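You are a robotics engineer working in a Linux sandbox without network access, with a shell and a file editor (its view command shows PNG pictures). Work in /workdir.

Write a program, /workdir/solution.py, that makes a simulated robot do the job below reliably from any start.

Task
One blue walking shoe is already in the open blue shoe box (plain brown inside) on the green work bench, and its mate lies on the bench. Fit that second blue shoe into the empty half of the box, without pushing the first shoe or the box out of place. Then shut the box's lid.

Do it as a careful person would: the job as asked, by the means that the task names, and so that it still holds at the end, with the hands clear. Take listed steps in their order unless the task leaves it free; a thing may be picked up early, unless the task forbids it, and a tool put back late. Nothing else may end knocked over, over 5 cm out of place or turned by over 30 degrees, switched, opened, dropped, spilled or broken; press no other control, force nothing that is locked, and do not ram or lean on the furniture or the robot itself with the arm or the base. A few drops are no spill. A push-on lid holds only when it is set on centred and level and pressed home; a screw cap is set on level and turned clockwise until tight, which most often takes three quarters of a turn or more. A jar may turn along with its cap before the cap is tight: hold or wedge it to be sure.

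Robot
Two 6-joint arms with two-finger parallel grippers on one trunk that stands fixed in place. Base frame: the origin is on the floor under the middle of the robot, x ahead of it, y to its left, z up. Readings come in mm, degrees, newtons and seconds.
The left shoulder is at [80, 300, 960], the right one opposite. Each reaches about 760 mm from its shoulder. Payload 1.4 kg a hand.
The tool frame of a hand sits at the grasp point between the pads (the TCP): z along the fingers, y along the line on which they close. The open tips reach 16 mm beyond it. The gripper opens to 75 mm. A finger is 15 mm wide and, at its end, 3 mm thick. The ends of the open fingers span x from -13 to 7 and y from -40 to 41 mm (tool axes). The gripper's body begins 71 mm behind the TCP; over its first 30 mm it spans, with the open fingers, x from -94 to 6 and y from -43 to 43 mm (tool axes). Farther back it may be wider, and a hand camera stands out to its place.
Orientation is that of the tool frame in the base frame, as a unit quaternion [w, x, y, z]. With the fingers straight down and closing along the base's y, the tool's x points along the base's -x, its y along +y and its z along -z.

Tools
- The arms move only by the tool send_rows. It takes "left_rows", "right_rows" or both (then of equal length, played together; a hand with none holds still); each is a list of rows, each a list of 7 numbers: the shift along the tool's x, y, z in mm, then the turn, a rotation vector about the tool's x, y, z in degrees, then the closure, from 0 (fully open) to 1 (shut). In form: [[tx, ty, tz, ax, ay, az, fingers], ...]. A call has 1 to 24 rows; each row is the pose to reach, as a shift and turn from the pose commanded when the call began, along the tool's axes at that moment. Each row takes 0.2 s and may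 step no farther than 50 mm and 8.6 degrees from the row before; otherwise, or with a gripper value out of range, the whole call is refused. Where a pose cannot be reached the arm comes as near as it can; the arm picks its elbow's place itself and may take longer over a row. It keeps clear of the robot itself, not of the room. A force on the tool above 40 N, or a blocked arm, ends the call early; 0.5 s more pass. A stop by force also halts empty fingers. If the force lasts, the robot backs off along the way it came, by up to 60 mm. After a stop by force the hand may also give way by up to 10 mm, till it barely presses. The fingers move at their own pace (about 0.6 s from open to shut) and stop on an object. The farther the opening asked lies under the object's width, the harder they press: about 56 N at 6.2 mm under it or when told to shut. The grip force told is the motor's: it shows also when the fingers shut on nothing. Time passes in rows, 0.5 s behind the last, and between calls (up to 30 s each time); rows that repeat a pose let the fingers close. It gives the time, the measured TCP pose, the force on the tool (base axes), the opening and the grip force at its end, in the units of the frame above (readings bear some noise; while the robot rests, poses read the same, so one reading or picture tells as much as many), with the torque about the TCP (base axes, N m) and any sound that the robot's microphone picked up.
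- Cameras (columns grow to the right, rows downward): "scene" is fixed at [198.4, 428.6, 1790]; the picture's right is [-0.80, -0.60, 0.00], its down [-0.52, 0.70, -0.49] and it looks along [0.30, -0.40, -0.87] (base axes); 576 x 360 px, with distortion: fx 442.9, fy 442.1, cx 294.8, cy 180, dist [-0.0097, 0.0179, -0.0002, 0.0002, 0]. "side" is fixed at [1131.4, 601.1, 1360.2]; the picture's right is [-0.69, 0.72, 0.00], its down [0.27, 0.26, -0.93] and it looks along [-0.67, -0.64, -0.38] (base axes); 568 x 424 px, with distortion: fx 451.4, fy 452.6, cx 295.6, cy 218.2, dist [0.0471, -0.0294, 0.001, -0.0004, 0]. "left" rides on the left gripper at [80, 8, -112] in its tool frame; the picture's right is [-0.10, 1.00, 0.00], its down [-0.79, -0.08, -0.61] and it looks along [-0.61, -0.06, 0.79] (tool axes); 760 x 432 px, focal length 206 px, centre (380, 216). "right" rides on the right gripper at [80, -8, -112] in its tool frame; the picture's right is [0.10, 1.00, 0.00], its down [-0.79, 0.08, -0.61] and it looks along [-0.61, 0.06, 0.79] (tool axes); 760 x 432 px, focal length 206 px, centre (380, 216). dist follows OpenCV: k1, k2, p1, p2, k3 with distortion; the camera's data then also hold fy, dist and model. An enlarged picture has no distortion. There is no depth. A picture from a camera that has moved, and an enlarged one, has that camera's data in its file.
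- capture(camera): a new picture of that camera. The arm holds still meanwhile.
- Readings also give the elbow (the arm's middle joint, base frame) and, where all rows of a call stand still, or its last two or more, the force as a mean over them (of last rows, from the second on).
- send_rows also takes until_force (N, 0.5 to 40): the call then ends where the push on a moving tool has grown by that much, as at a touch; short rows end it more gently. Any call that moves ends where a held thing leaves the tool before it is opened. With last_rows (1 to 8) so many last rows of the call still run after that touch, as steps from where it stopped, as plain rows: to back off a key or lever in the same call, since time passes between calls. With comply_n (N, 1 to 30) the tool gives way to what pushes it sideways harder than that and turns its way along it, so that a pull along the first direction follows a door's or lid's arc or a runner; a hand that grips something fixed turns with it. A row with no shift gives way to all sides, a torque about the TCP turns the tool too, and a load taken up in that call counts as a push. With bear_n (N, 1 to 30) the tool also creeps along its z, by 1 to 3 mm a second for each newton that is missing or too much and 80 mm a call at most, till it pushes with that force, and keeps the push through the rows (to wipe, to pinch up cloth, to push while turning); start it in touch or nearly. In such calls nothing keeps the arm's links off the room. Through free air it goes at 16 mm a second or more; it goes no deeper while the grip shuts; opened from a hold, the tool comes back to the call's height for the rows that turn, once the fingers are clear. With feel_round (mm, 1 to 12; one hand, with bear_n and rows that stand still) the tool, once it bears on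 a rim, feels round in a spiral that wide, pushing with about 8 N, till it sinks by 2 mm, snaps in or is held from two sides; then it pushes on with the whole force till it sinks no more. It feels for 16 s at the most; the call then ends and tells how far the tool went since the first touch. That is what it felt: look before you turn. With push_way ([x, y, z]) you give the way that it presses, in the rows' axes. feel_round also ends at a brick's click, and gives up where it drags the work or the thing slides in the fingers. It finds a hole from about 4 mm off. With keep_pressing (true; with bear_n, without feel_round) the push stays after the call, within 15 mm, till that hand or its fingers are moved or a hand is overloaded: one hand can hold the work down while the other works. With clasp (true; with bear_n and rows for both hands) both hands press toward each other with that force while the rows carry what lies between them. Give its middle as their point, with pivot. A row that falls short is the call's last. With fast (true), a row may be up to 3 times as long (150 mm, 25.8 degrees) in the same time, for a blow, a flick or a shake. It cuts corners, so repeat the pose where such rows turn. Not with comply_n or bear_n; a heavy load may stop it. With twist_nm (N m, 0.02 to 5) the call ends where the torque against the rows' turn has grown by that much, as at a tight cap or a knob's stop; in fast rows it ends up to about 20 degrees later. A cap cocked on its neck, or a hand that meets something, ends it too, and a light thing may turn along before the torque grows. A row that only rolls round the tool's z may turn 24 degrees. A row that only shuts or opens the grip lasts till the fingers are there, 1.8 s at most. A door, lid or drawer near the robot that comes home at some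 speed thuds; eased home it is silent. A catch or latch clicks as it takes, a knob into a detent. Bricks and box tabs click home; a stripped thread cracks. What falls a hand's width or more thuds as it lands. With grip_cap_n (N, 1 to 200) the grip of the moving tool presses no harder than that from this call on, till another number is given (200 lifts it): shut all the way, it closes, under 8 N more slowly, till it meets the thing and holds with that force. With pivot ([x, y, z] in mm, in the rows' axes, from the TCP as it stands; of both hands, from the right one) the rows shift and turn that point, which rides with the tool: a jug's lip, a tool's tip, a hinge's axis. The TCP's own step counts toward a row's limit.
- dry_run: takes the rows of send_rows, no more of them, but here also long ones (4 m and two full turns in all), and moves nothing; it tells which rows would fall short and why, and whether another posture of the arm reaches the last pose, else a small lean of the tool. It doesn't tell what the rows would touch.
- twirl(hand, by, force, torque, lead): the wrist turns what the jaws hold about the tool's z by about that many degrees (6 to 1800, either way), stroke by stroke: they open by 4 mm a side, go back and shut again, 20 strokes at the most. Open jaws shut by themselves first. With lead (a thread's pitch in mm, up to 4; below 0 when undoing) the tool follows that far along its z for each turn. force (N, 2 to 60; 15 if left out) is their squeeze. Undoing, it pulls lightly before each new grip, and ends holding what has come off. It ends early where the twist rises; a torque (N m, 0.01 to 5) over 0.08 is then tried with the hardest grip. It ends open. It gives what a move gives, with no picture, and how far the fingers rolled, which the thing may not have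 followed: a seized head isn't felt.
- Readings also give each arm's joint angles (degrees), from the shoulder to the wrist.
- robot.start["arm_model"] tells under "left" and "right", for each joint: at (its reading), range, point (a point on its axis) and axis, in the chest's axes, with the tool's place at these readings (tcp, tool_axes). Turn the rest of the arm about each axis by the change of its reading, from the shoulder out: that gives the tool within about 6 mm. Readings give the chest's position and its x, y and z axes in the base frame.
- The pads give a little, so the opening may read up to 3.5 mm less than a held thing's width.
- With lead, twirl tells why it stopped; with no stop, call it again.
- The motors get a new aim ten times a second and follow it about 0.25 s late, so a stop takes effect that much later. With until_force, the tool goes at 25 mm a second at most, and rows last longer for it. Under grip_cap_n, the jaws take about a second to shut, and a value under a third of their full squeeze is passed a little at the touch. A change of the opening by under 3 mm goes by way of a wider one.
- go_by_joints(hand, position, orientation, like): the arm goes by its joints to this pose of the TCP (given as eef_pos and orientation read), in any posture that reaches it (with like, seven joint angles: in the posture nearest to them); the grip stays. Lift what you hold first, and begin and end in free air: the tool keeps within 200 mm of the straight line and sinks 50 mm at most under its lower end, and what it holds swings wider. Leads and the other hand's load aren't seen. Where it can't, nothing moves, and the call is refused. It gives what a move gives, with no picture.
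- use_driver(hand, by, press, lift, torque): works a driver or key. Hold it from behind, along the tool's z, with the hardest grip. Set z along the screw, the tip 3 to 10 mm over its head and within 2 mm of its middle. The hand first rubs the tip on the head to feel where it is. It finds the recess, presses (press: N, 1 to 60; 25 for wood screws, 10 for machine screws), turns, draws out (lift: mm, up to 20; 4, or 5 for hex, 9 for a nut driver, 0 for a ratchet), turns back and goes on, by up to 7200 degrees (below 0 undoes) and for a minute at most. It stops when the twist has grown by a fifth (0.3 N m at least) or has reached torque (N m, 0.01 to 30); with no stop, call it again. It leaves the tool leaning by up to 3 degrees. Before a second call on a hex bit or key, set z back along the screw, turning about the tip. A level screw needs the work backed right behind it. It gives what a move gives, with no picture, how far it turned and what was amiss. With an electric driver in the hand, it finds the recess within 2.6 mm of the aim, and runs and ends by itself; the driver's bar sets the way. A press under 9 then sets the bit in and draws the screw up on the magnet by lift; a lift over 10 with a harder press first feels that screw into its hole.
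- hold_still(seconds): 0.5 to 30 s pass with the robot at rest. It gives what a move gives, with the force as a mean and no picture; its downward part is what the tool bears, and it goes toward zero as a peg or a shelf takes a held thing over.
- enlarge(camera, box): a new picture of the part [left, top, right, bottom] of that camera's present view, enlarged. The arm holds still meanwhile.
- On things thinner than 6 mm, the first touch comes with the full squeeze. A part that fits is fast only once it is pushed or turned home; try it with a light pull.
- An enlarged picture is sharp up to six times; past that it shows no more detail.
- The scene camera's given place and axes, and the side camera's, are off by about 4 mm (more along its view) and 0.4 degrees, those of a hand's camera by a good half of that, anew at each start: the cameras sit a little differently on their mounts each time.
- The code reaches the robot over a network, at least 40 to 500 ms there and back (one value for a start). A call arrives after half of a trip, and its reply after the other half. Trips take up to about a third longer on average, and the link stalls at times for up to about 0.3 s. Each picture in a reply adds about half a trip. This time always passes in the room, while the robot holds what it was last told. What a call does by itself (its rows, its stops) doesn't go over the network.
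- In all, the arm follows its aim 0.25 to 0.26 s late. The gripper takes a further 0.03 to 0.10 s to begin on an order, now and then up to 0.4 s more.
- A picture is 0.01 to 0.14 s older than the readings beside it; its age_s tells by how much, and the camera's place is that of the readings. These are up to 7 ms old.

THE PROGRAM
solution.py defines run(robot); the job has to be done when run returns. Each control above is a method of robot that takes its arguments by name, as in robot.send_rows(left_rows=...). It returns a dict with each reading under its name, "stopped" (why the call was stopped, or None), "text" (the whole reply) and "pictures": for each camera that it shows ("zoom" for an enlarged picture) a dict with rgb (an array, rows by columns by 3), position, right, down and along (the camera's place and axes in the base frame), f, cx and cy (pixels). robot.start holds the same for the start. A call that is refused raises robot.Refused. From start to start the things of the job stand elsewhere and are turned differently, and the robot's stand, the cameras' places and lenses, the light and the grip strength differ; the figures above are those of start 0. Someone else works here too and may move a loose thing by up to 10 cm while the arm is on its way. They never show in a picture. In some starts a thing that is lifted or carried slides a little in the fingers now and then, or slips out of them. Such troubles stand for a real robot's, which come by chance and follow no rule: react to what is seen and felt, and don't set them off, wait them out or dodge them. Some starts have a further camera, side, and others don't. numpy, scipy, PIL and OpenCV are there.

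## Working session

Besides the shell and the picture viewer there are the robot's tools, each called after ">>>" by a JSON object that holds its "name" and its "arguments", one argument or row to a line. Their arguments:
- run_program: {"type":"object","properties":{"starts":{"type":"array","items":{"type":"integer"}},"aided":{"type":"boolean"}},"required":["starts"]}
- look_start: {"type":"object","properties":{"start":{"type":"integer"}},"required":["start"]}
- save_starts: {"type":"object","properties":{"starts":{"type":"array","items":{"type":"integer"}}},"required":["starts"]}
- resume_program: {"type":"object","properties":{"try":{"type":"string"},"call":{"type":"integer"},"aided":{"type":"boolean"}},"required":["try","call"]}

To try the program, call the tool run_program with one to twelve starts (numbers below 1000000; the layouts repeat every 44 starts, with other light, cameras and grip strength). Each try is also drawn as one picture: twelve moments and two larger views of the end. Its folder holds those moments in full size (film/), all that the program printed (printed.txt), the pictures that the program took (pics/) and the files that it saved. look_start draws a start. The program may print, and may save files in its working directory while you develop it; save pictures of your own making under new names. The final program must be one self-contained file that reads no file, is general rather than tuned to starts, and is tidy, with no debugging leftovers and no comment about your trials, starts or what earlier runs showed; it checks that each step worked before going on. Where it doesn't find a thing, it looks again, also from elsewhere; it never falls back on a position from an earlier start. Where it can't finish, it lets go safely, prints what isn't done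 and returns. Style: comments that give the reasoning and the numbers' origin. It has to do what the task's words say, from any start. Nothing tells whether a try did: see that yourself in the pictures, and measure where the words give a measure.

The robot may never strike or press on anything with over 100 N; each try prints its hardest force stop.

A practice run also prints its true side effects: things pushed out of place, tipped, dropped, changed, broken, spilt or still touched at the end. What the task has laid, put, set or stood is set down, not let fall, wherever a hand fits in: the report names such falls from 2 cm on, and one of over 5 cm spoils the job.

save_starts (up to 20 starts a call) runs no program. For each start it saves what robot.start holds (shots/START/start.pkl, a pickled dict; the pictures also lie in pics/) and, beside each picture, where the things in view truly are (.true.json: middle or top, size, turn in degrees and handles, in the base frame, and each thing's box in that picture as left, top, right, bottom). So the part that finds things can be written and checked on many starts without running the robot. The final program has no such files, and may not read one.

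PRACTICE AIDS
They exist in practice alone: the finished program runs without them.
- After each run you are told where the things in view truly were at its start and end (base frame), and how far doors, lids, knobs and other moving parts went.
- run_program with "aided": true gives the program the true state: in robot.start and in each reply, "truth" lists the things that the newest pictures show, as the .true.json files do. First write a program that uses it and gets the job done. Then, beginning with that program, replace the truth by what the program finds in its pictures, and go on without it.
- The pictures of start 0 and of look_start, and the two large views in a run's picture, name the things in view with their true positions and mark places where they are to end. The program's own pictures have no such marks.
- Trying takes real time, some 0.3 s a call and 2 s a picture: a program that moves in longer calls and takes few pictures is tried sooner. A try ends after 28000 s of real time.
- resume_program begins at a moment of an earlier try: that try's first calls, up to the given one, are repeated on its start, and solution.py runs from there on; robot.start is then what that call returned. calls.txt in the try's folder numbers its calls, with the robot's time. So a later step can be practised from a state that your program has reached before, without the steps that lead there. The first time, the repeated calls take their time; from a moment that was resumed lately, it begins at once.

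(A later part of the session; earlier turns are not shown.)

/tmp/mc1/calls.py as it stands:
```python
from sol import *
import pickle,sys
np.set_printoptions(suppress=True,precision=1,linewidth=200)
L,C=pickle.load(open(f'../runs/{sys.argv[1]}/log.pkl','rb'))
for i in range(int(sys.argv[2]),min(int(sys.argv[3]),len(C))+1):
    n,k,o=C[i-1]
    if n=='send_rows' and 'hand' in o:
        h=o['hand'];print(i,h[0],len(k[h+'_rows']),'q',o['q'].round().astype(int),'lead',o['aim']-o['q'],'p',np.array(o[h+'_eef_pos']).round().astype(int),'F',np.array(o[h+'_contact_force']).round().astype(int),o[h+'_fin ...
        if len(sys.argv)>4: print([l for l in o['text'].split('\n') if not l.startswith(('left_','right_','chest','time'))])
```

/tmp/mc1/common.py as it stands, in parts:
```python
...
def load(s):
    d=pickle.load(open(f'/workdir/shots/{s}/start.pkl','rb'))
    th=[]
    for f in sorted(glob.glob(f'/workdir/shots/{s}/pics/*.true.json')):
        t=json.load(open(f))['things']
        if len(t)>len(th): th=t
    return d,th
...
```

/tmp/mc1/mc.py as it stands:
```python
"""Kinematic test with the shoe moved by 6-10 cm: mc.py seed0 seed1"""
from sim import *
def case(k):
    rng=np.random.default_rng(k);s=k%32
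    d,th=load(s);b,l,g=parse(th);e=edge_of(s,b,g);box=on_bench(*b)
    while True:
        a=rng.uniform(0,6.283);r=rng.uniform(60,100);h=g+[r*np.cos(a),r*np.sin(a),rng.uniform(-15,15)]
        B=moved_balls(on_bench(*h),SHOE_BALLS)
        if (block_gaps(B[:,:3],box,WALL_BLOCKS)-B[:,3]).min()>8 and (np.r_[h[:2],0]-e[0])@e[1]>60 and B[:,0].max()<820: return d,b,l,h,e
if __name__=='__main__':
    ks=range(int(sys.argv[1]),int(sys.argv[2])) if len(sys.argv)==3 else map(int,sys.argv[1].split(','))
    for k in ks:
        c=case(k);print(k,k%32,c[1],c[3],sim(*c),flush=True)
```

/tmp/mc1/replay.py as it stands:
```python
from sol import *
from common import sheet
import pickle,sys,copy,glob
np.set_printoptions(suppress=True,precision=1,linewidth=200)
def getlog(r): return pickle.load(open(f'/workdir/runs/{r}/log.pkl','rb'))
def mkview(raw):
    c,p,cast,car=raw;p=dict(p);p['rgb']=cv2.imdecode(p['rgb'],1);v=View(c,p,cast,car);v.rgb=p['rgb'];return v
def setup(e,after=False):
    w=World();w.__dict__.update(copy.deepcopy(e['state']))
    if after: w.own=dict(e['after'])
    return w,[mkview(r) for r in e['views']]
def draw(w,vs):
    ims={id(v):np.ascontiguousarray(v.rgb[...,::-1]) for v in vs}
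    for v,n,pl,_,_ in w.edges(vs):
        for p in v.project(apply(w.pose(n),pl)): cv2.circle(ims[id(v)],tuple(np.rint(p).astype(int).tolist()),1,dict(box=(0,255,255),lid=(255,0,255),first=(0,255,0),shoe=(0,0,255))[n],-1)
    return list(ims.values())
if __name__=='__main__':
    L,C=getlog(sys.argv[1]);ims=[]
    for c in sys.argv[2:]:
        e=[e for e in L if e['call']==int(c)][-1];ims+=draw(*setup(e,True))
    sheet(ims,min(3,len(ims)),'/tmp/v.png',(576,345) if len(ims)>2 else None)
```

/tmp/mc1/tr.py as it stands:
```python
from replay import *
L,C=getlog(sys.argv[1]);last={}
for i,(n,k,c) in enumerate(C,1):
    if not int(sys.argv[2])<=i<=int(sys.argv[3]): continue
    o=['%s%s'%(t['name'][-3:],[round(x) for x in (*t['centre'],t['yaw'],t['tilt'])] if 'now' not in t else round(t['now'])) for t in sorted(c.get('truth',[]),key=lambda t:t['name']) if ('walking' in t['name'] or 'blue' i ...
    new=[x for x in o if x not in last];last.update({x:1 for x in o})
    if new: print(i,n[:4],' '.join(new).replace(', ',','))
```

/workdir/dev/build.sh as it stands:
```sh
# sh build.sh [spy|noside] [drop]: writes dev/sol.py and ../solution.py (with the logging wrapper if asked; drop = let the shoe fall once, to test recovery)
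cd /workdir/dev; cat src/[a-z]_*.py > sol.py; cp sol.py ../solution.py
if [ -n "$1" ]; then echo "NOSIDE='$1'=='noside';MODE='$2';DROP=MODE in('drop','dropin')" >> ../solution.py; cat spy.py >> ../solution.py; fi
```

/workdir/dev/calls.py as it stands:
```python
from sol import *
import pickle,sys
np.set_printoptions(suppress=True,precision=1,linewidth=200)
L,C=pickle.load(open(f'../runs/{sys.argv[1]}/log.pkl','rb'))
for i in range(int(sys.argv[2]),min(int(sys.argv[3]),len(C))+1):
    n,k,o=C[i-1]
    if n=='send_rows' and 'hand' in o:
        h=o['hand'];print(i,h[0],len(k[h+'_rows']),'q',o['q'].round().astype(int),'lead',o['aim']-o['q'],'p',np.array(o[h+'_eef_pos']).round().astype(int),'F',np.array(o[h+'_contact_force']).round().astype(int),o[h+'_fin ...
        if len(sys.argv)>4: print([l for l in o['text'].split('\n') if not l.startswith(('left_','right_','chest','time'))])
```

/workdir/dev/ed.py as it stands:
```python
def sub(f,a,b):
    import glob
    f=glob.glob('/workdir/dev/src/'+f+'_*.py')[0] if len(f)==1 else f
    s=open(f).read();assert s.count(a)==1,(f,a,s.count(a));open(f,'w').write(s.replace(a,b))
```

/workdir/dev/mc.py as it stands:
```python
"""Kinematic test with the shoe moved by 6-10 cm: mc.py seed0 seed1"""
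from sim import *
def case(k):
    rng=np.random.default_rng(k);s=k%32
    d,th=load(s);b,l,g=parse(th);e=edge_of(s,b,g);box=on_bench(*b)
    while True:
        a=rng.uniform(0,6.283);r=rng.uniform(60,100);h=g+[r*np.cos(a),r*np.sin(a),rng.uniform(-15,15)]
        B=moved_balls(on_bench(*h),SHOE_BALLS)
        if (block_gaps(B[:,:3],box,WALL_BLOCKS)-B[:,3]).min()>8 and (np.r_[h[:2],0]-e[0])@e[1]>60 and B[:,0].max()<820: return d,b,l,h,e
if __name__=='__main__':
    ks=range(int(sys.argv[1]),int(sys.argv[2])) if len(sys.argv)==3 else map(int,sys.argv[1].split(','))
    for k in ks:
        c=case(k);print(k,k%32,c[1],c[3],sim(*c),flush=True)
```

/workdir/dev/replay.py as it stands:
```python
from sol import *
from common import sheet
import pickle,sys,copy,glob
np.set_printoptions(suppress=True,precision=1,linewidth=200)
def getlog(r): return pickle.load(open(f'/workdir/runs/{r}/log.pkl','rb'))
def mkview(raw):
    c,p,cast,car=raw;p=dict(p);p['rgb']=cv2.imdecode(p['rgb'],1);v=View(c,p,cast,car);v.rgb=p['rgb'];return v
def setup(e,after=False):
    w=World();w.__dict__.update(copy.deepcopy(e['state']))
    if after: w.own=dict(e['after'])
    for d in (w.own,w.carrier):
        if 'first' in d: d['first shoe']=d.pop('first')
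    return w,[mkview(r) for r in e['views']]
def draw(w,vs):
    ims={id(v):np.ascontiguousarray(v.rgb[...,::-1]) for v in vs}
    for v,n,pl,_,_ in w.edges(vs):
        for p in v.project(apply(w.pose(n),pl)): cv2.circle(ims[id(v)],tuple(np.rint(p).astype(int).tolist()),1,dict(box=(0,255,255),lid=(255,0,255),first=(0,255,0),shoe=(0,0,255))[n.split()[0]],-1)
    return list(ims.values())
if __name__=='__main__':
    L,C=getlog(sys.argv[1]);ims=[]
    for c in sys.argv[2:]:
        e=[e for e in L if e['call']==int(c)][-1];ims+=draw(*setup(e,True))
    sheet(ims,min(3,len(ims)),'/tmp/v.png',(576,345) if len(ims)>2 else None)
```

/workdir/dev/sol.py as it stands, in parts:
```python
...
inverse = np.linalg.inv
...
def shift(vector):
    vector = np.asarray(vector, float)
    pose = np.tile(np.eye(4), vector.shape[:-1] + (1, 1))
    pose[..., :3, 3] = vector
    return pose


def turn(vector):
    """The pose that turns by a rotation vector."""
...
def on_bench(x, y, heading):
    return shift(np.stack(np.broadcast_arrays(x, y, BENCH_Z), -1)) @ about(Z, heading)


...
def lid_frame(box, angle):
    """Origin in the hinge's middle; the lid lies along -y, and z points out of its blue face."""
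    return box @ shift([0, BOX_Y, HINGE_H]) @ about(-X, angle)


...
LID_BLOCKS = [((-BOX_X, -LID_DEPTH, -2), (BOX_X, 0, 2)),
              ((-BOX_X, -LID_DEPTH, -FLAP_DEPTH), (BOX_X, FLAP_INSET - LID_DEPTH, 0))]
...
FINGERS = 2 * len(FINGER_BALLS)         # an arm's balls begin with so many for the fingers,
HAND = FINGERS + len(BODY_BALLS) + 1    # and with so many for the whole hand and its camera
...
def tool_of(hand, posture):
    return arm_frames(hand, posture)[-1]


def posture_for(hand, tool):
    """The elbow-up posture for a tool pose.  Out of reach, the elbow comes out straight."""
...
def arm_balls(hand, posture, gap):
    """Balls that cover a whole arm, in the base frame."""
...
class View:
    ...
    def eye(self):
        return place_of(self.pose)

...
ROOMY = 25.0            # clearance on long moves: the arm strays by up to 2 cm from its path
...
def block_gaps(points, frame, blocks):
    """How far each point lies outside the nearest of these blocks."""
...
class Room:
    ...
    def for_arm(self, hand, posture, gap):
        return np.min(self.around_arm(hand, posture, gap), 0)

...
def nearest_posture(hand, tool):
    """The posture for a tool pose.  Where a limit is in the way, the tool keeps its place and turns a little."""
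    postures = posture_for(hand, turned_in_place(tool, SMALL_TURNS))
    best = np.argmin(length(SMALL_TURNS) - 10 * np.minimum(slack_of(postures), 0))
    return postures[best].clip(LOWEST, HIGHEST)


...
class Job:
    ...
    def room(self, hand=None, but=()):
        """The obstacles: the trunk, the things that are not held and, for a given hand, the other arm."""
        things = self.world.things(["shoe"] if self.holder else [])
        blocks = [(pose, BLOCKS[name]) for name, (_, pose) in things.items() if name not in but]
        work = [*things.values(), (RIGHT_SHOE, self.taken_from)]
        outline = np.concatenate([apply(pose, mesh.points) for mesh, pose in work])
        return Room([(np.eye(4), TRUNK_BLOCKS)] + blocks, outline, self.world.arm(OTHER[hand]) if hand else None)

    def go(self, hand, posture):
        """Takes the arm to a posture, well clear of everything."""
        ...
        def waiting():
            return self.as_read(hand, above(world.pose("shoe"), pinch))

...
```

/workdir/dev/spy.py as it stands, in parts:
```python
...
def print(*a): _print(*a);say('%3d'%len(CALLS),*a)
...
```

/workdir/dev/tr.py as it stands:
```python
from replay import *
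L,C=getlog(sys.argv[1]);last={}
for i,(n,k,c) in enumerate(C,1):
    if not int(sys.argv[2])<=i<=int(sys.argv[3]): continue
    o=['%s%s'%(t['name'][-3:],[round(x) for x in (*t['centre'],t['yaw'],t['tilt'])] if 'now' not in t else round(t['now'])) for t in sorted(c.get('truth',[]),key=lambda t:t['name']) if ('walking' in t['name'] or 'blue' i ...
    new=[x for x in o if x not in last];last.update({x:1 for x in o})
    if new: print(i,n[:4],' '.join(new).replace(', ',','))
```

```bash
cd /workdir/dev; export OMP_NUM_THREADS=1; python calls.py 019_start74 92 112; cat > x5.py <<'EOF'
from sol import *
import pickle,sys
np.set_printoptions(suppress=True,precision=0,linewidth=200)
L,C=pickle.load(open(f'../runs/{sys.argv[1]}/log.pkl','rb'))
for i in map(int,sys.argv[2:]):
    n,k,o=C[i-1];h=o['hand'];l=[l for l in L if l['call']<i][-1]
    prev=[c[2] for c in C[:i-1] if c[2].get('hand')==h][-1]
    R=np.array(k[h+'_rows']);T=tool_of(h,prev['aim'])@shift(R[:,:3])@turn(R[:,3:6]);q=posture_for(h,T)
    b,lid,_=l['truth'];true=lid_frame(on_bench(*b['centre'][:2],b['yaw']),lid);est=l['after']['box']@l['after']['lid']
    for qq in q:
        B=arm_balls(h,qq,o[h+'_finger_gap']);g=[block_gaps(B[:,:3],F,LID_BLOCKS)-B[:,3] for F in(true,est)]
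        print(qq,'true %.0f ball %d  est %.0f'%(g[0].min(),g[0].argmin(),g[1].min()))
print(FINGERS,HAND)
EOF
python x5.py 019_start74 99; sed -n 12,27p ../runs/019_start74/dbg.txt | cut -c1-170
```

```text
92 r 7 q [-18  18 115  26  46 -47] lead [-0.1 -0.6 -0.7  0.6  0.  -0. ] p [ 438 -318  878] F [ 0  1 -3] 24.3 
93 r 2 q [-18  16 114  27  46 -47] lead [-0.2 -0.7 -0.7  0.3  0.1 -0.1] p [ 442 -318  891] F [-3  3 -1] 24.3 
98 r 5 q [-18  16 115  27  46 -47] lead [-0.1 -0.6 -0.7  0.4 -0.  -0.1] p [ 443 -318  892] F [-1  1 -2] 42.3 
99 r 12 q [ -3  30  78  65  -5 -52] lead [ 0.3  0.3 -0.6  0.8  0.7 -0.6] p [ 460 -367  932] F [-4 -2 -1] 42.2 
104 r 6 q [ -3  34  82  60  -3 -54] lead [ 0.1  0.4  0.2 -0.2  0.3 -0.4] p [ 465 -364  888] F [5 0 1] 42.3 
105 r 1 q [ -3  34  82  59  -3 -54] lead [-0.1  0.4  0.4 -0.4 -0.1 -0. ] p [ 466 -363  884] F [1 0 1] 42.3 
110 r 2 q [ -3  33  85  57  -5 -53] lead [ 0.  -1.   0.4 -0.5 -0.5  0.4] p [ 460 -366  878] F [ 6 -1 -1] 42.3 
111 r 2 q [ -2  32  85  56  -5 -52] lead [ 0.  -0.8  0.3 -0.4 -0.2  0.3] p [ 461 -367  889] F [ 2  0 -1] 42.3 
112 r 7 q [ -3  36  90  46  -5 -52] lead [-0.3  0.6  0.5 -0.4  0.1 -0.5] p [ 471 -370  838] F [3 0 2] 42.3 
[-20.  14. 111.  28.  46. -48.] true 31 ball 20  est 37
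[-21.  14. 107.  32.  40. -49.] true 42 ball 20  est 49
[-20.  16. 102.  36.  34. -49.] true 44 ball 26  est 52
[-19.  18.  97.  40.  27. -49.] true 44 ball 26  est 52
[-17.  20.  93.  43.  21. -48.] true 45 ball 26  est 51
[-15.  22.  89.  47.  14. -48.] true 45 ball 26  est 51
[-14.  24.  86.  50.   8. -49.] true 45 ball 26  est 51
[-12.  26.  83.  54.   2. -49.] true 45 ball 26  est 51
[-11.  28.  81.  57.  -4. -50.] true 44 ball 26  est 50
[ -9.  30.  79.  60.  -9. -50.] true 39 ball 26  est 45
[ -6.  30.  78.  64.  -8. -51.] true 12 ball 26  est 17
[ -2.  30.  78.  66.  -4. -52.] true -15 ball 26  est -14
34 55
PINCH right [-1,180,50,-60,7.0]
 65 look box[ 1.9  8.5 -0.2] lid+1 shoe[-5.2 -0.1  0.  -0.3  0. ] sc.sh=0.70/172 si.sh=0.73/328 ri.bo=0.60/83 ri.sh=0.74/86
 71 look box[ 1.   9.7 -0.2] lid+0 shoe[-6.9 -0.4  0.   0.   0. ] sc.sh=0.71/126 si.sh=0.73/326 ri.bo=0.53/85 ri.sh=0.70/86
   at [0.9 1.8 2. ] lead [ 0.2  1.3  0.7 -1.   0.5 -0.4]
 80 look box[ 1.9  9.5 -0.2] lid-1 shoe[-5.7  1.   4.5 -0.3  2.1] sc.sh=0.73/84 si.sh=0.70/249 ri.bo=0.58/47 ri.sh=0.53/35
   held [1.  3.7 1.4] [-5.8 -1.2 -5.5] 7.3
 85 look box[ 3.9  7.3 -0.2] lid-1 shoe[-2.5  1.6  6.3 -0.3 -0.4] sc.sh=0.74/95 si.sh=0.69/258 ri.bo=0.60/53 ri.sh=0.47/32
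 97 look box[ 3.9  6.7 -0.3] lid+1 shoe[-4.3  1.7  0.   0.2  0. ] sc.sh=0.69/140 si.sh=0.74/330 ri.bo=0.54/91 ri.sh=0.65/125
PINCH right [1,180,0,-38,7.0]
103 look box[ 5.   5.5 -0.7] lid+2 shoe[-4.3  0.3  0.   0.2  0. ] sc.sh=0.70/191 si.sh=0.74/329 ri.bo=0.73/44 ri.sh=0.91/121
109 look box[-1.4 10.  -0.2] lid-0 shoe[-9.3 -0.2  0.   0.2  0. ] sc.sh=0.69/169 si.sh=0.72/299 ri.bo=0.50/28 ri.sh=0.90/125
   at [ 0.8 -1.2 -1.4] lead [-0.5  0.8 -0.3  0.2  0.4 -0.4]
120 look box[-3.2  7.6 -0.2] lid-2 shoe[-8.4 -2.7  3.6  0.3  0.2] sc.sh=0.69/163 si.sh=0.63/242 ri.bo=0.54/37 ri.sh=0.83/114
   held [-1.4 -1.8 -3. ] [-3.  -1.2  1.7] 6.0
125 look box[-3.9  7.3 -0.2] lid-2 shoe[-7.9 -3.6  3.5 -0.3  0.4] sc.sh=0.68/165 si.sh=0.64/242 ri.bo=0.54/30 ri.sh=0.84/107
136 look box[-3.2 10.5 -0.3] lid-1 shoe[-10.7  -1.3   0.    0.6   0. ] sc.sh=0.68/171 si.sh=0.73/301 ri.bo=0.46/32 ri.sh=0.89/132
```

```bash
cd /workdir/dev; python - <<'EOF'
from ed import sub
sub('g','''    def park(self):''','''    def go_near(self, hand, tool):
        """Takes the hand to 40 mm short of a pose, or nearer to it where something is in the way there."""
        postures = np.array([nearest_posture(hand, tool @ shift(-short * Z)) for short in (40, 30, 20, 10, 0)])
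        gaps = self.room(hand).for_arm(hand, postures, self.world.gaps[hand])
        self.go(hand, postures[np.minimum(gaps, 1.4 * ROOMY).argmax()])

    def park(self):''')
sub('g','''        # The hand's error changes with its posture, so it is measured afresh, 40 mm short and then on the spot.
        world.own[hand] = np.eye(4)
        self.go(hand, nearest_posture(hand, waiting() @ shift(-40 * Z)))
''','''        # The hand's error changes with its posture, so it is measured afresh, first near by and then on the spot.
        world.own[hand] = np.eye(4)
        self.go_near(hand, waiting())
''')
sub('g','''        self.go(hand, nearest_posture(hand, box @ way[0] @ shift(-45 * Z)))
''','''        self.go_near(hand, box @ way[0])
''')
sub('e','50: [-60]}}','50: [-63]}}')
EOF
sh build.sh spy
export OMP_NUM_THREADS=1 OPENBLAS_NUM_THREADS=1
(timeout 560 python mc.py 0 24 > /tmp/s1.txt 2>&1 & timeout 560 python mc.py 24 48 > /tmp/s2.txt 2>&1; wait); cat /tmp/s1.txt /tmp/s2.txt | sed 's/\[ *[0-9-]*\. [^]]*\] //g'
```

```text
0 0 d r[1,180,0,-38,22] bench l[-1,0,45,-66,7.0] box {m22 L35@2} d OK top 368 36s
1 1 r[-1,180,43,-62,7.0] box d OK top 158 14s
2 2 d r[1,180,15,-38,7.0] bench l[-1,0,35,-72,7.0] box {m22 L36@9} d OK top 349 40s
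3 3 r[-1,0,45,-66,7.0] box d OK top 154 13s
4 4 d r[1,180,25,-38,7.0] box {m22 L39@9} d OK top 365 27s
5 5 r[1,180,35,-43,7.0] box d OK top 153 12s
6 6 {m12 17@2} l[-1,0,35,-72,7.0] box d OK top 228 31s
7 7 r[1,0,25,-72,7.0] box d OK top 154 14s
8 8 r[1,0,35,-72,7.0] box d OK top 154 14s
9 9 r[-1,180,35,-60,22] box d OK top 154 14s
10 10 r[1,0,25,-72,7.0] box d OK top 154 11s
11 11 r[1,0,0,-78,7.0] box d OK top 153 11s
12 12 l[1,0,35,-72,7.0] box d OK top 155 10s
13 13 r[1,180,43,-62,7.0] box d OK top 154 12s
14 14 r[1,0,25,-72,7.0] box d OK top 154 13s
15 15 r[-1,180,43,-50,7.0] box d OK top 156 12s
16 16 r[1,0,35,-72,7.0] box d OK top 155 12s
17 17 d r[1,180,15,-38,7.0] bench l[1,180,43,-50,7.0] box {m22 L38@9} d OK top 324 47s
18 18 r[1,0,15,-58,7.0] box d OK top 154 13s
19 19 r[-1,0,35,-72,7.0] box d OK top 208 12s
20 20 d r[1,180,43,-62,7.0] box {m22 L35@9} d OK top 363 27s
21 21 r[1,0,45,-66,7.0] box d OK top 153 16s
22 22 r[1,0,25,-52,7.0] box d OK top 155 13s
23 23 r[1,180,43,-62,7.0] box {m22 L41@9} d OK top 286 22s
24 24 l[-1,180,50,-63,7.0] box d OK top 157 12s
25 25 r[-1,180,43,-62,7.0] box d OK top 155 13s
26 26 r[-1,0,25,-52,7.0] box d OK top 155 13s
27 27 r[-1,0,45,-66,22] box {m22 L40@9} d OK top 283 20s
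28 28 d r[-1,180,43,-50,7.0] bench l[-1,0,45,-66,7.0] box {m22 L36@9} d OK top 155 37s
29 29 r[1,180,43,-50,7.0] box d OK top 229 17s
30 30 d r[1,180,15,-58,7.0] bench l[-1,0,45,-66,7.0] box {m22 L38@2} d OK top 369 45s
31 31 r[1,0,35,-72,7.0] box d OK top 154 13s
32 0 d r[1,180,43,-62,22] bench l[1,0,45,-48,22] bench l[-1,0,45,-66,7.0] box {m22 L37@2} d OK top 371 42s
33 1 r[-1,180,43,-62,7.0] box d OK top 158 14s
34 2 r[1,180,35,-60,7.0] bench r[-1,0,45,-66,7.0] box {m22 L42@9} d OK top 284 35s
35 3 r[-1,0,45,-66,7.0] box d OK top 170 14s
36 4 r[1,180,35,-60,7.0] box {m22 L27@2} d OK top 275 18s
37 5 r[1,180,15,-38,7.0] box d OK top 154 12s
38 6 {m12 17@2} l[-1,0,35,-72,22] box d OK top 249 29s
39 7 r[1,0,25,-72,7.0] box d OK top 154 12s
40 8 r[1,0,35,-72,7.0] box d OK top 154 13s
41 9 r[1,0,15,-58,7.0] box d OK top 154 14s
42 10 r[1,0,25,-72,7.0] box d OK top 154 11s
43 11 r[1,0,15,-72,7.0] box d OK top 155 12s
44 12 r[1,0,35,-72,7.0] box d OK top 154 15s
45 13 r[1,180,43,-62,7.0] box d {m22 38@2} OK top 155 17s
46 14 r[1,0,25,-72,7.0] box d OK top 154 16s
47 15 r[-1,180,43,-50,7.0] box d OK top 156 12s
```

>>> {"name": "run_program", "arguments": {
  "starts": [132,138,148,153,160,162,118],
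  "aided": true
}}

```text
start 132: the program ran to its end; ended at 436 s after 271 calls; force stops 0; side effects: none; picture: runs/020_start132/film.png
truly, at the start (base frame, mm): walking shoe middle [576.0, -236.0, 819.0], turned -118.0 degrees; blue shoe box top [645.0, 181.0, 783.0], turned 142.0 degrees; blue shoe box lid middle [514.0, 14.0, 948.0], turned to 150.0 degrees (shut 0.0, open 150.0); walking shoe middle [610.0, 141.0, 823.0], turned 142.0 degrees; blue shoe box middle [645.0, 181.0, 833.0], turned 142.0 degrees; middle bench drawer middle [656.0, 320.0, 662.0], slid to 0.0 (shut 0.0, open 330.0); right bench drawer middle [656.0, -187.0, 662.0], slid to 0.0 (shut 0.0, open 330.0); sole brush middle [754.0, -380.0, 797.0], turned -70.0 degrees
truly, at the end (base frame, mm): blue shoe box lid middle [649.0, 186.0, 887.0], turned to -0.0 degrees (shut 0.0, open 150.0)
truly, parts that move: blue shoe box lid turns from 0 (shut) to 150 (open) degrees: 150 at the start, -0 to 150 on the way, -0 at the end; middle bench drawer slides from 0 (shut) to 330 (open) mm: 0 at the start, 0 to 0 on the way, 0 at the end; right bench drawer slides from 0 (shut) to 330 (open) mm: 0 at the start, 0 to 0 on the way, 0 at the end; right small cupboard door turns from 0 (shut) to 112 (open) degrees: 0 at the start, 0 to 0 on the way, 0 at the end; left small cupboard door turns from 0 (shut) to 112 (open) degrees: 0 at the start, 0 to 0 on the way, 0 at the end
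Looking again: the right arm did not get there (stopped in row 1 (right hand): the held thing left the tool; the commanded pose is now the measured one).
Looking again: the arm cannot set the shoe down there with this hold.
Done: both shoes are in the box, and its lid is shut.

start 138: the program ran to its end; ended at 238 s after 117 calls; force stops 0; side effects: none; picture: runs/020_start138/film.png
truly, at the start (base frame, mm): walking shoe middle [675.0, -19.0, 819.0], turned 5.0 degrees; blue shoe box lid middle [400.0, 251.0, 959.0], turned to 143.3 degrees (shut 0.0, open 150.0); middle bench drawer middle [273.0, 443.0, 662.0], slid to 0.0 (shut 0.0, open 330.0); walking shoe middle [523.0, 340.0, 823.0], turned 125.0 degrees; blue shoe box middle [569.0, 368.0, 833.0], turned 125.0 degrees; olive duster middle [334.0, 665.0, 793.0], its own corners [[334.0, 752.0, 781.0], [265.0, 653.0, 782.0], [314.0, 603.0, 782.0], [404.0, 685.0, 782.0]], 36% lying open
truly, at the end (base frame, mm): blue shoe box lid middle [576.0, 372.0, 887.0], turned to -0.0 degrees (shut 0.0, open 150.0); olive duster middle [334.0, 665.0, 793.0], its own corners [[334.0, 752.0, 781.0], [265.0, 653.0, 782.0], [314.0, 603.0, 782.0], [404.0, 685.0, 782.0]], 36% lying open; school shoe middle [244.0, 775.0, 815.0], turned 49.0 degrees; middle bench drawer middle [273.0, 443.0, 662.0], slid to 0.0 (shut 0.0, open 330.0); tie of the olive duster middle [406.0, 732.0, 782.0]; school shoe middle [166.0, 851.0, 815.0], turned 49.0 degrees; dark shoe brush middle [460.0, 785.0, 799.0], turned -39.0 degrees; left small cupboard door middle [647.0, 589.0, 1002.0], turned to 0.0 degrees (shut 0.0, open 112.0); blue shoe box middle [570.0, 368.0, 833.0], turned 124.0 degrees
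truly, parts that move: blue shoe box lid turns from 0 (shut) to 150 (open) degrees: 143.3 at the start, -0 to 150 on the way, -0 at the end; middle bench drawer slides from 0 (shut) to 330 (open) mm: 0 at the start, 0 to 0 on the way, 0 at the end; left small cupboard door turns from 0 (shut) to 112 (open) degrees: 0 at the start, 0 to 0 on the way, 0 at the end; right bench drawer slides from 0 (shut) to 330 (open) mm: 0 at the start, 0 to 0 on the way, 0 at the end; right small cupboard door turns from 0 (shut) to 112 (open) degrees: 0 at the start, 0 to 0 on the way, 0 at the end
Done: both shoes are in the box, and its lid is shut.

start 148: the program ran to its end; ended at 264 s after 170 calls; force stops 0; side effects: none; picture: runs/020_start148/film.png
truly, at the start (base frame, mm): walking shoe middle [588.0, -267.0, 819.0], turned 87.0 degrees; blue shoe box lid middle [687.0, 257.0, 948.0], turned to 150.0 degrees (shut 0.0, open 150.0); right bench drawer middle [556.0, -337.0, 662.0], slid to 0.0 (shut 0.0, open 330.0); middle bench drawer middle [556.0, 170.0, 662.0], slid to 0.0 (shut 0.0, open 330.0); walking shoe middle [637.0, 105.0, 823.0], turned -19.0 degrees; sole brush middle [700.0, -396.0, 797.0], turned -70.0 degrees; blue shoe box middle [617.0, 56.0, 833.0], turned -19.0 degrees; olive duster middle [756.0, 284.0, 793.0], its own corners [[818.0, 346.0, 781.0], [699.0, 325.0, 782.0], [699.0, 255.0, 782.0], [820.0, 249.0, 782.0]], 36% lying open
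truly, at the end (base frame, mm): blue shoe box lid middle [615.0, 50.0, 887.0], turned to -0.0 degrees (shut 0.0, open 150.0)
truly, parts that move: blue shoe box lid turns from 0 (shut) to 150 (open) degrees: 150 at the start, -0 to 150 on the way, -0 at the end; right bench drawer slides from 0 (shut) to 330 (open) mm: 0 at the start, 0 to 0 on the way, 0 at the end; middle bench drawer slides from 0 (shut) to 330 (open) mm: 0 at the start, 0 to 0 on the way, 0 at the end; right small cupboard door turns from 0 (shut) to 112 (open) degrees: 0 at the start, 0 to 0 on the way, 0 at the end; left small cupboard door turns from 0 (shut) to 112 (open) degrees: 0 at the start, 0 to 0 on the way, 0 at the end
Looking again: the shoe is no longer where it was.
Done: both shoes are in the box, and its lid is shut.

start 153: the program ran to its end; ended at 260 s after 161 calls; force stops 0; side effects: none; picture: runs/020_start153/film.png
truly, at the start (base frame, mm): walking shoe middle [609.0, -256.0, 819.0], turned -11.0 degrees; blue shoe box top [665.0, 135.0, 783.0], turned -7.0 degrees; blue shoe box lid middle [690.0, 346.0, 948.0], turned to 150.0 degrees (shut 0.0, open 150.0); right bench drawer middle [556.0, -287.0, 662.0], slid to 0.0 (shut 0.0, open 330.0); middle bench drawer middle [556.0, 220.0, 662.0], slid to 0.0 (shut 0.0, open 330.0); walking shoe middle [674.0, 187.0, 823.0], turned -7.0 degrees; blue shoe box middle [665.0, 135.0, 833.0], turned -7.0 degrees; sole brush middle [700.0, -405.0, 797.0], turned -70.0 degrees; olive duster middle [756.0, 334.0, 793.0], its own corners [[818.0, 396.0, 781.0], [699.0, 375.0, 782.0], [699.0, 305.0, 782.0], [820.0, 299.0, 782.0]], 36% lying open; school shoe middle [771.0, 475.0, 815.0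], turned 4.0 degrees
truly, at the end (base frame, mm): blue shoe box lid middle [664.0, 128.0, 887.0], turned to -0.0 degrees (shut 0.0, open 150.0)
truly, parts that move: blue shoe box lid turns from 0 (shut) to 150 (open) degrees: 150 at the start, -0 to 150 on the way, -0 at the end; right bench drawer slides from 0 (shut) to 330 (open) mm: 0 at the start, 0 to 0 on the way, 0 at the end; middle bench drawer slides from 0 (shut) to 330 (open) mm: 0 at the start, 0 to 0 on the way, 0 at the end; right small cupboard door turns from 0 (shut) to 112 (open) degrees: 0 at the start, 0 to 0 on the way, 0 at the end; left small cupboard door turns from 0 (shut) to 112 (open) degrees: 0 at the start, 0 to 0 on the way, 0 at the end
Looking again: the shoe is no longer where it was.
Done: both shoes are in the box, and its lid is shut.

start 160: the program ran to its end; ended at 328 s after 195 calls; force stops 0; side effects: none; picture: runs/020_start160/film.png
truly, at the start (base frame, mm): walking shoe middle [589.0, -248.0, 819.0], turned 157.0 degrees; blue shoe box lid middle [715.0, -207.0, 948.0], turned to 150.0 degrees (shut 0.0, open 150.0); right bench drawer middle [556.0, -337.0, 662.0], slid to 0.0 (shut 0.0, open 330.0); middle bench drawer middle [556.0, 170.0, 662.0], slid to 0.0 (shut 0.0, open 330.0); sole brush middle [700.0, -488.0, 797.0], turned -70.0 degrees; olive duster middle [756.0, 284.0, 793.0], its own corners [[818.0, 346.0, 781.0], [699.0, 325.0, 782.0], [699.0, 255.0, 782.0], [820.0, 249.0, 782.0]], 36% lying open; walking shoe middle [680.0, -51.0, 823.0], turned -168.0 degrees; school shoe middle [771.0, 425.0, 815.0], turned 4.0 degrees; blue shoe box middle [672.0, 1.0, 833.0], turned -168.0 degrees
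truly, at the end (base frame, mm): walking shoe middle [663.0, 47.0, 823.0], turned 12.0 degrees; blue shoe box lid middle [671.0, 8.0, 887.0], turned to -0.0 degrees (shut 0.0, open 150.0)
truly, parts that move: blue shoe box lid turns from 0 (shut) to 150 (open) degrees: 150 at the start, -0 to 150 on the way, -0 at the end; right bench drawer slides from 0 (shut) to 330 (open) mm: 0 at the start, 0 to 0 on the way, 0 at the end; middle bench drawer slides from 0 (shut) to 330 (open) mm: 0 at the start, 0 to 0 on the way, 0 at the end; right small cupboard door turns from 0 (shut) to 112 (open) degrees: 0 at the start, 0 to 0 on the way, 0 at the end; left small cupboard door turns from 0 (shut) to 112 (open) degrees: 0 at the start, 0 to 0 on the way, 0 at the end
Done: both shoes are in the box, and its lid is shut.

start 162: the program ran to its end; ended at 251 s after 153 calls; force stops 0; side effects: none; picture: runs/020_start162/film.png
truly, at the start (base frame, mm): walking shoe middle [415.0, -384.0, 819.0], turned -131.0 degrees; blue shoe box top [655.0, -15.0, 783.0], turned 118.0 degrees; blue shoe box lid middle [467.0, -114.0, 948.0], turned to 150.0 degrees (shut 0.0, open 150.0); middle bench drawer middle [506.0, 170.0, 662.0], slid to 0.0 (shut 0.0, open 330.0); olive duster middle [706.0, 284.0, 793.0], its own corners [[768.0, 346.0, 781.0], [649.0, 325.0, 782.0], [649.0, 255.0, 782.0], [770.0, 249.0, 782.0]], 36% lying open; sole brush middle [618.0, -530.0, 797.0], turned -70.0 degrees; school shoe middle [721.0, 425.0, 815.0], turned 4.0 degrees; right bench drawer middle [506.0, -337.0, 662.0], slid to 0.0 (shut 0.0, open 330.0); walking shoe middle [607.0, -37.0, 823.0], turned 118.0 degrees; school shoe middle [719.0,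 535.0, 815.0], turned 4.0 degrees; blue shoe box middle [655.0, -15.0, 833.0], turned 118.0 degrees; tie of the olive duster middle [805.0, 280.0, 782.0]
truly, at the end (base frame, mm): blue shoe box lid middle [661.0, -12.0, 887.0], turned to -0.0 degrees (shut 0.0, open 150.0)
truly, parts that move: blue shoe box lid turns from 0 (shut) to 150 (open) degrees: 150 at the start, -0 to 150 on the way, -0 at the end; middle bench drawer slides from 0 (shut) to 330 (open) mm: 0 at the start, 0 to 0 on the way, 0 at the end; right bench drawer slides from 0 (shut) to 330 (open) mm: 0 at the start, 0 to 0 on the way, 0 at the end; right small cupboard door turns from 0 (shut) to 112 (open) degrees: 0 at the start, 0 to 0 on the way, 0 at the end; left small cupboard door turns from 0 (shut) to 112 (open) degrees: 0 at the start, 0 to 0 on the way, 0 at the end
Done: both shoes are in the box, and its lid is shut.

start 118: the program ran to its end; ended at 541 s after 322 calls; force stops 0; side effects: none; picture: runs/020_start118/film.png
truly, at the start (base frame, mm): walking shoe middle [415.0, -384.0, 819.0], turned -131.0 degrees; blue shoe box lid middle [467.0, -114.0, 948.0], turned to 150.0 degrees (shut 0.0, open 150.0); middle bench drawer middle [506.0, 170.0, 662.0], slid to 0.0 (shut 0.0, open 330.0); olive duster middle [706.0, 284.0, 793.0], its own corners [[768.0, 346.0, 781.0], [649.0, 325.0, 782.0], [649.0, 255.0, 782.0], [770.0, 249.0, 782.0]], 36% lying open; sole brush middle [618.0, -530.0, 797.0], turned -70.0 degrees; school shoe middle [721.0, 425.0, 815.0], turned 4.0 degrees; right bench drawer middle [506.0, -337.0, 662.0], slid to 0.0 (shut 0.0, open 330.0); walking shoe middle [607.0, -37.0, 823.0], turned 118.0 degrees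; blue shoe box middle [655.0, -15.0, 833.0], turned 118.0 degrees; school shoe middle [719.0, 535.0, 815.0], turned 4.0 degrees; tie of the olive duster middle [805.0, 280.0, 782.0]
truly, at the end (base frame, mm): blue shoe box lid middle [661.0, -12.0, 887.0], turned to -0.0 degrees (shut 0.0, open 150.0)
truly, parts that move: blue shoe box lid turns from 0 (shut) to 150 (open) degrees: 150 at the start, -0 to 150 on the way, -0 at the end; middle bench drawer slides from 0 (shut) to 330 (open) mm: 0 at the start, 0 to 0 on the way, 0 at the end; right bench drawer slides from 0 (shut) to 330 (open) mm: 0 at the start, 0 to 0 on the way, 0 at the end; left small cupboard door turns from 0 (shut) to 112 (open) degrees: 0 at the start, 0 to 0 on the way, 0 at the end; right small cupboard door turns from 0 (shut) to 112 (open) degrees: 0 at the start, 0 to 0 on the way, 0 at the end
Looking again: the shoe is no longer where it was.
Looking again: the shoe has slid to the fingers' ends.
Looking again: the left arm did not get there (stopped in row 12 (left hand): the held thing left the tool; the commanded pose is now the measured one).
Looking again: something is in the left hand's way.
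Done: both shoes are in the box, and its lid is shut.
```

```bash
cd /workdir/runs; for d in 020_*; do echo "== $d"; grep -v " look " $d/dbg.txt | cut -c1-160; (cd ../dev; python tr.py $d 1 900 | grep -o "^[0-9]* .... box[^ ]*" | tr '\n' ' '); echo; done
```

```text
== 020_start118
route 4.0 right [-1,180,43,-50,7.0] (array([380., 130.]), -100) 1417
route 3.5 right [1,180,0,-38,7.0] (array([ 380., -290.]), -80) 1627
 31 Looking again: the shoe is no longer where it was.
route inf None None None 1420
route 3.4 right [1,180,15,-58,7.0] (array([ 405., -260.]), -80) 1634
route 3.3 right [1,180,15,-38,7.0] (array([ 405., -260.]), -80) 1624
route 1.8 left [-1,0,45,-66,7.0] None 1618
132 Looking again: the shoe has slid to the fingers' ends.
route 3.3 left [1,0,45,-66,7.0] None 1592
179 Looking again: the left arm did not get there (stopped in row 12 (left hand): the held thing left the tool; the commanded pose is now the measured one).
route 3.5 left [1,0,45,-66,22] None 1677
215 Looking again: something is in the left hand's way.
route 2.1 left [-1,0,45,-66,7.0] None 1612
# 307 ['heard: thud']
322 Done: both shoes are in the box, and its lid is shut.
cpu 165 calls 322
1 capt box[655,-15,833,118,0] 
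== 020_start132
route inf left [1,0,0,-78,7.0] None 191
route 2.5 right [1,180,43,-50,7.0] (array([ 530., -140.]), -80) 246
route 2.5 right [1,180,43,-62,7.0] (array([ 530., -140.]), -80) 283
 62 Looking again: the right arm did not get there (stopped in row 1 (right hand): the held thing left the tool; the commanded pose is now the measured one).
route 4.9 right [-1,180,35,-60,7.0] (array([ 530., -260.]), 80) 248
route 2.4 right [-1,0,25,-72,7.0] (array([ 580., -110.]), -20) 264
route 0.7 left [-1,0,45,-66,7.0] None 242
172 Looking again: the arm cannot set the shoe down there with this hold.
route 0.7 left [-1,0,45,-66,7.0] None 238
# 256 ['heard: thud']
271 Done: both shoes are in the box, and its lid is shut.
cpu 115 calls 271
1 capt box[645,181,833,142,0] 
== 020_start138
route 2.7 left [-1,0,45,-66,22] None 583
route inf left [1,0,0,-78,7.0] None 771
# 102 ['heard: thud']
117 Done: both shoes are in the box, and its lid is shut.
cpu 82 calls 117
1 capt box[569,368,833,125,0] 61 send box[569,368,833,124,0] 63 send box[570,368,833,124,0] 
== 020_start148
route 3.0 right [-1,0,0,-78,22] (array([ 480., -170.]), -40) 599
route 3.0 right [-1,0,0,-78,22] (array([ 480., -170.]), -40) 602
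 36 Looking again: the shoe is no longer where it was.
route 2.1 right [-1,0,0,-78,7.0] (array([ 480., -170.]), -40) 613
route 0.5 left [1,0,35,-72,7.0] None 617
# 155 ['heard: thud']
170 Done: both shoes are in the box, and its lid is shut.
cpu 100 calls 170
1 capt box[617,56,833,-19,0] 
== 020_start153
route 2.1 right [1,0,25,-72,7.0] (array([ 530., -140.]), -40) 1099
route 0.5 left [1,0,35,-72,7.0] None 1130
 69 Looking again: the shoe is no longer where it was.
route 0.7 left [1,0,45,-66,7.0] None 1121
# 146 ['heard: thud']
161 Done: both shoes are in the box, and its lid is shut.
cpu 96 calls 161
1 capt box[665,135,833,-7,0] 
== 020_start160
route 8.6 right [1,180,15,-38,-25] (array([ 455., -260.]), 80) 549
route 2.8 right [1,180,43,-50,7.0] (array([ 455., -230.]), -80) 509
route 2.7 right [1,180,43,-62,7.0] (array([ 455., -230.]), -80) 568
route 1.1 left [-1,0,45,-66,7.0] None 527
# 180 ['heard: thud']
195 Done: both shoes are in the box, and its lid is shut.
cpu 95 calls 195
1 capt box[672,1,833,-168,0] 
== 020_start162
route 4.2 right [-1,180,43,-50,7.0] (array([380., 130.]), -100) 1184
route 3.6 right [1,180,0,-38,7.0] (array([ 380., -290.]), -80) 1402
route 1.8 left [-1,0,45,-66,7.0] None 1192
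# 138 ['heard: thud']
153 Done: both shoes are in the box, and its lid is shut.
cpu 96 calls 153
1 capt box[655,-15,833,118,0] 
```

```bash
cd /workdir/dev; export OMP_NUM_THREADS=1; cat > x6.py <<'EOF'
from sol import *
import pickle,sys
np.set_printoptions(suppress=True,precision=1,linewidth=200)
L,C=pickle.load(open(f'../runs/{sys.argv[1]}/log.pkl','rb'))
for l in L:
    if int(sys.argv[2])<=l['call']<=int(sys.argv[3]) and 'shoe' in l['state']['carrier']:
        E=inverse(l['after']['shoe']);print(l['call'],'tcp in shoe',E[:3,3],'z axis',E[:3,2]*100)
EOF
python calls.py 020_start118 120 134; python x6.py 020_start118 120 180; python tr.py 020_start118 120 134; echo; python calls.py 020_start118 205 217;  python tr.py 020_start118 176 217; echo; python calls.py 020_start132 148 174; python x6.py 020_start132 140 180
```

```text
120 l 1 q [-53  50  61  29 -25  13] lead [-0.2  0.1  0.   0.   0.5 -0.1] p [ 368 -203  894] F [ 2 -2  1] 42.1 
121 l 1 q [-53  50  62  29 -25  13] lead [-0.2 -0.7 -0.1  0.1  0.6  0.1] p [ 367 -200  888] F [ 4 -4  1] 42.1 
122 l 1 q [-53  50  62  29 -24  13] lead [-0.2 -1.2 -0.1 -0.1  0.3  0.3] p [ 368 -200  892] F [ 3 -3 -1] 42.1 
123 l 1 q [-53  49  62  29 -24  14] lead [-0.2 -1.  -0.3  0.2  0.2  0.2] p [ 369 -201  897] F [ 5 -4  0] 42.1 
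124 l 7 q [-53  50  71  17 -24  13] lead [-0.1  1.1 -0.5  0.3  0.4 -0.1] p [ 362 -206  857] F [-3  5  2] 42.1 
125 l 3 q [-53  52  71  17 -24  13] lead [-0.1  1.2 -0.4 -0.   0.3 -0.2] p [ 361 -202  837] F [ 0  0 -1] 42.1 
126 l 5 q [-53  52  71  17 -24  13] lead [ 0.1  1.1 -0.4 -0.   0.6  0.2] p [ 358 -203  837] F [-2  3  1] 6.4 
127 l 7 q [-53  51  64  29 -24  13] lead [ 0.  -1.6 -0.7 -1.2  0.3 -0.1] p [ 356 -195  866] F [ 4 -6 -4] 2.1 
128 l 4 q [-53  49  63  29 -24  13] lead [ 0.  -1.8 -0.4 -2.2 -0.1  0.1] p [ 361 -200  894] F [ 4 -6 -2] 2.1 
133 l 8 q [-52  48  62  25 -26 -16] lead [ 0.2  0.  -0.5 -2.3 -0.7 -0.2] p [ 359 -219  927] F [ 2 -2  0] 2.1 
132 tcp in shoe [-62.3 -21.8  65.3] z axis [ 65.6 -35.8 -66.5]
137 tcp in shoe [-60.9 -20.6  66.2] z axis [ 74.3 -34.  -57.7]
178 tcp in shoe [-64.5  24.4  43.7] z axis [ 69.3  14.3 -70.7]
120 send box[655,-15,833,118,0] lid102 hoe[407,-258,819,-80,0] hoe[607,-37,823,118,0]
126 send hoe[406,-256,820,-75,1]
127 send hoe[400,-247,836,-81,23]
128 send hoe[405,-252,866,-80,24]
133 send hoe[409,-260,886,-63,5]
134 hold hoe[409,-259,886,-63,6]

205 l 2 q [-47  40  85   5  -3  29] lead [-0.2 -0.8 -0.3 -0.7  0.2 -0.3] p [ 470 -118  884] F [ 4 -3  1] 42.1 
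206 l 1 q [-47  40  85   4  -3  29] lead [-0.1 -1.2 -0.2 -0.6 -0.2 -0.1] p [ 471 -118  890] F [ 3 -2 -1] 42.1 
207 l 1 q [-47  39  86   4  -3  29] lead [-0.1 -0.9 -0.5 -0.2 -0.1 -0.1] p [ 471 -118  895] F [ 3 -2 -1] 42.1 
208 l 8 q [-44  45  87  -4  -5  30] lead [ 0.2  0.8 -1.1  0.1 -0.5  0.3] p [ 494 -112  848] F [-5  2  2] 42.1 
209 l 2 q [-44  46  86  -5  -5  31] lead [ 0.3  1.5 -0.7  0.8 -0.4  0.5] p [ 497 -115  845] F [-4  4  3] 42.1 
210 l 2 q [-44  47  86  -5  -6  31] lead [ 0.3  2.  -0.2  1.7 -0.   0.6] p [ 498 -115  844] F [-3  2  5] 42.1 
211 l 2 q [-44  47  85  -5  -6  31] lead [0.3 2.3 0.6 2.1 0.3 0.6] p [ 498 -115  844] F [-6  4  7] 42.1 
212 l 5 q [-44  46  86  -4  -8  29] lead [0.1 2.8 0.2 1.7 2.1 2.5] p [ 492 -116  843] F [-5  5  9] 6.7 
213 l 6 q [-44  45  82   4  -6  31] lead [ 0.5 -0.5 -0.6  3.6  2.8  2. ] p [ 489 -112  860] F [ 2 -4 -2] 4.4 
214 l 4 q [-44  43  82  10  -4  32] lead [ 0.2 -1.7 -0.7 -0.4  1.5  0.4] p [488 -93 870] F [ 8 -8 -3] 4.4 
215 l 4 q [-44  42  82   8  -4  32] lead [-0.1 -2.1 -1.2 -2.6  0.1 -0.3] p [492 -97 880] F [ 6 -6 -4] 4.4 
216 l 11 q [-50  38  83  11  13  -5] lead [ 0.1 -1.5 -1.1 -1.7 -0.  -0.2] p [ 451 -114  900] F [ 4 -4 -2] 4.1 
176 enla box[655,-15,833,118,0] lid102 hoe[407,-253,877,-66,1] hoe[607,-37,823,118,0]
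179 send hoe[488,-178,819,-71,0]
212 send hoe[488,-176,822,-75,5]
213 send hoe[484,-171,830,-77,14]
214 send hoe[484,-150,835,-75,15]
215 send hoe[490,-154,847,-75,15]
216 send hoe[483,-170,873,-43,4]

151 l 5 q [ 54 -11 102  65   1   0] lead [ 0.3 -0.3 -0.1  0.5 -0.5 -0.1] p [ 217  525 1038] F [0 0 0] 42.2 
153 l 14 q [-44  39  75  21  12 -22] lead [-0.3  0.8 -1.6  1.2  0.1 -0.5] p [485 -86 915] F [-7  6 -1] 42.2 
158 l 6 q [-44  51  61  24  12 -22] lead [ 0.   0.7 -1.6  1.   0.1  0. ] p [ 513 -112  890] F [-7  6 -1] 42.2 
163 l 1 q [-44  51  60  25  12 -22] lead [ 0.1  0.9 -2.   1.4  0.4 -0.1] p [ 515 -112  891] F [-3  2  0] 42.2 
164 l 7 q [-44  56  63  17  13 -22] lead [-0.2  0.8 -0.7  0.4  0.5 -0.5] p [ 516 -117  836] F [ 1 -1  1] 42.2 
165 l 1 q [-44  56  65  15  13 -22] lead [-0.2  0.6 -0.6  0.9  0.2 -0.9] p [ 516 -118  833] F [ 2 -1  2] 42.2 
166 l 5 q [-45  56  65  14  13 -23] lead [-0.1  0.6 -1.2  1.8  0.6 -0.4] p [ 514 -120  831] F [-2  2  1] 6.0 
167 l 7 q [-44  55  59  28  13 -23] lead [-0.1 -1.8 -2.9  0.1  0.8 -0.4] p [ 501 -106  852] F [ 1  0 -5] 6.0 
168 l 5 q [-45  53  57  27  13 -23] lead [-0.1 -1.9 -2.2 -0.8  0.8 -0.2] p [ 513 -117  893] F [ 4 -4 -2] 4.8 
173 l 2 q [-45  53  58  26  13 -23] lead [-0.1 -1.5 -1.4 -1.4  0.8 -0.1] p [ 514 -118  889] F [ 5 -5 -1] 4.8 
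174 l 1 q [-45  53  59  25  13 -23] lead [-0.1 -1.1 -1.9 -0.9  0.7  0. ] p [ 513 -117  883] F [ 6 -6 -1] 4.8 
172 tcp in shoe [-60.2 -27.2  51.3] z axis [ 82.3 -19.6 -53.3]
```

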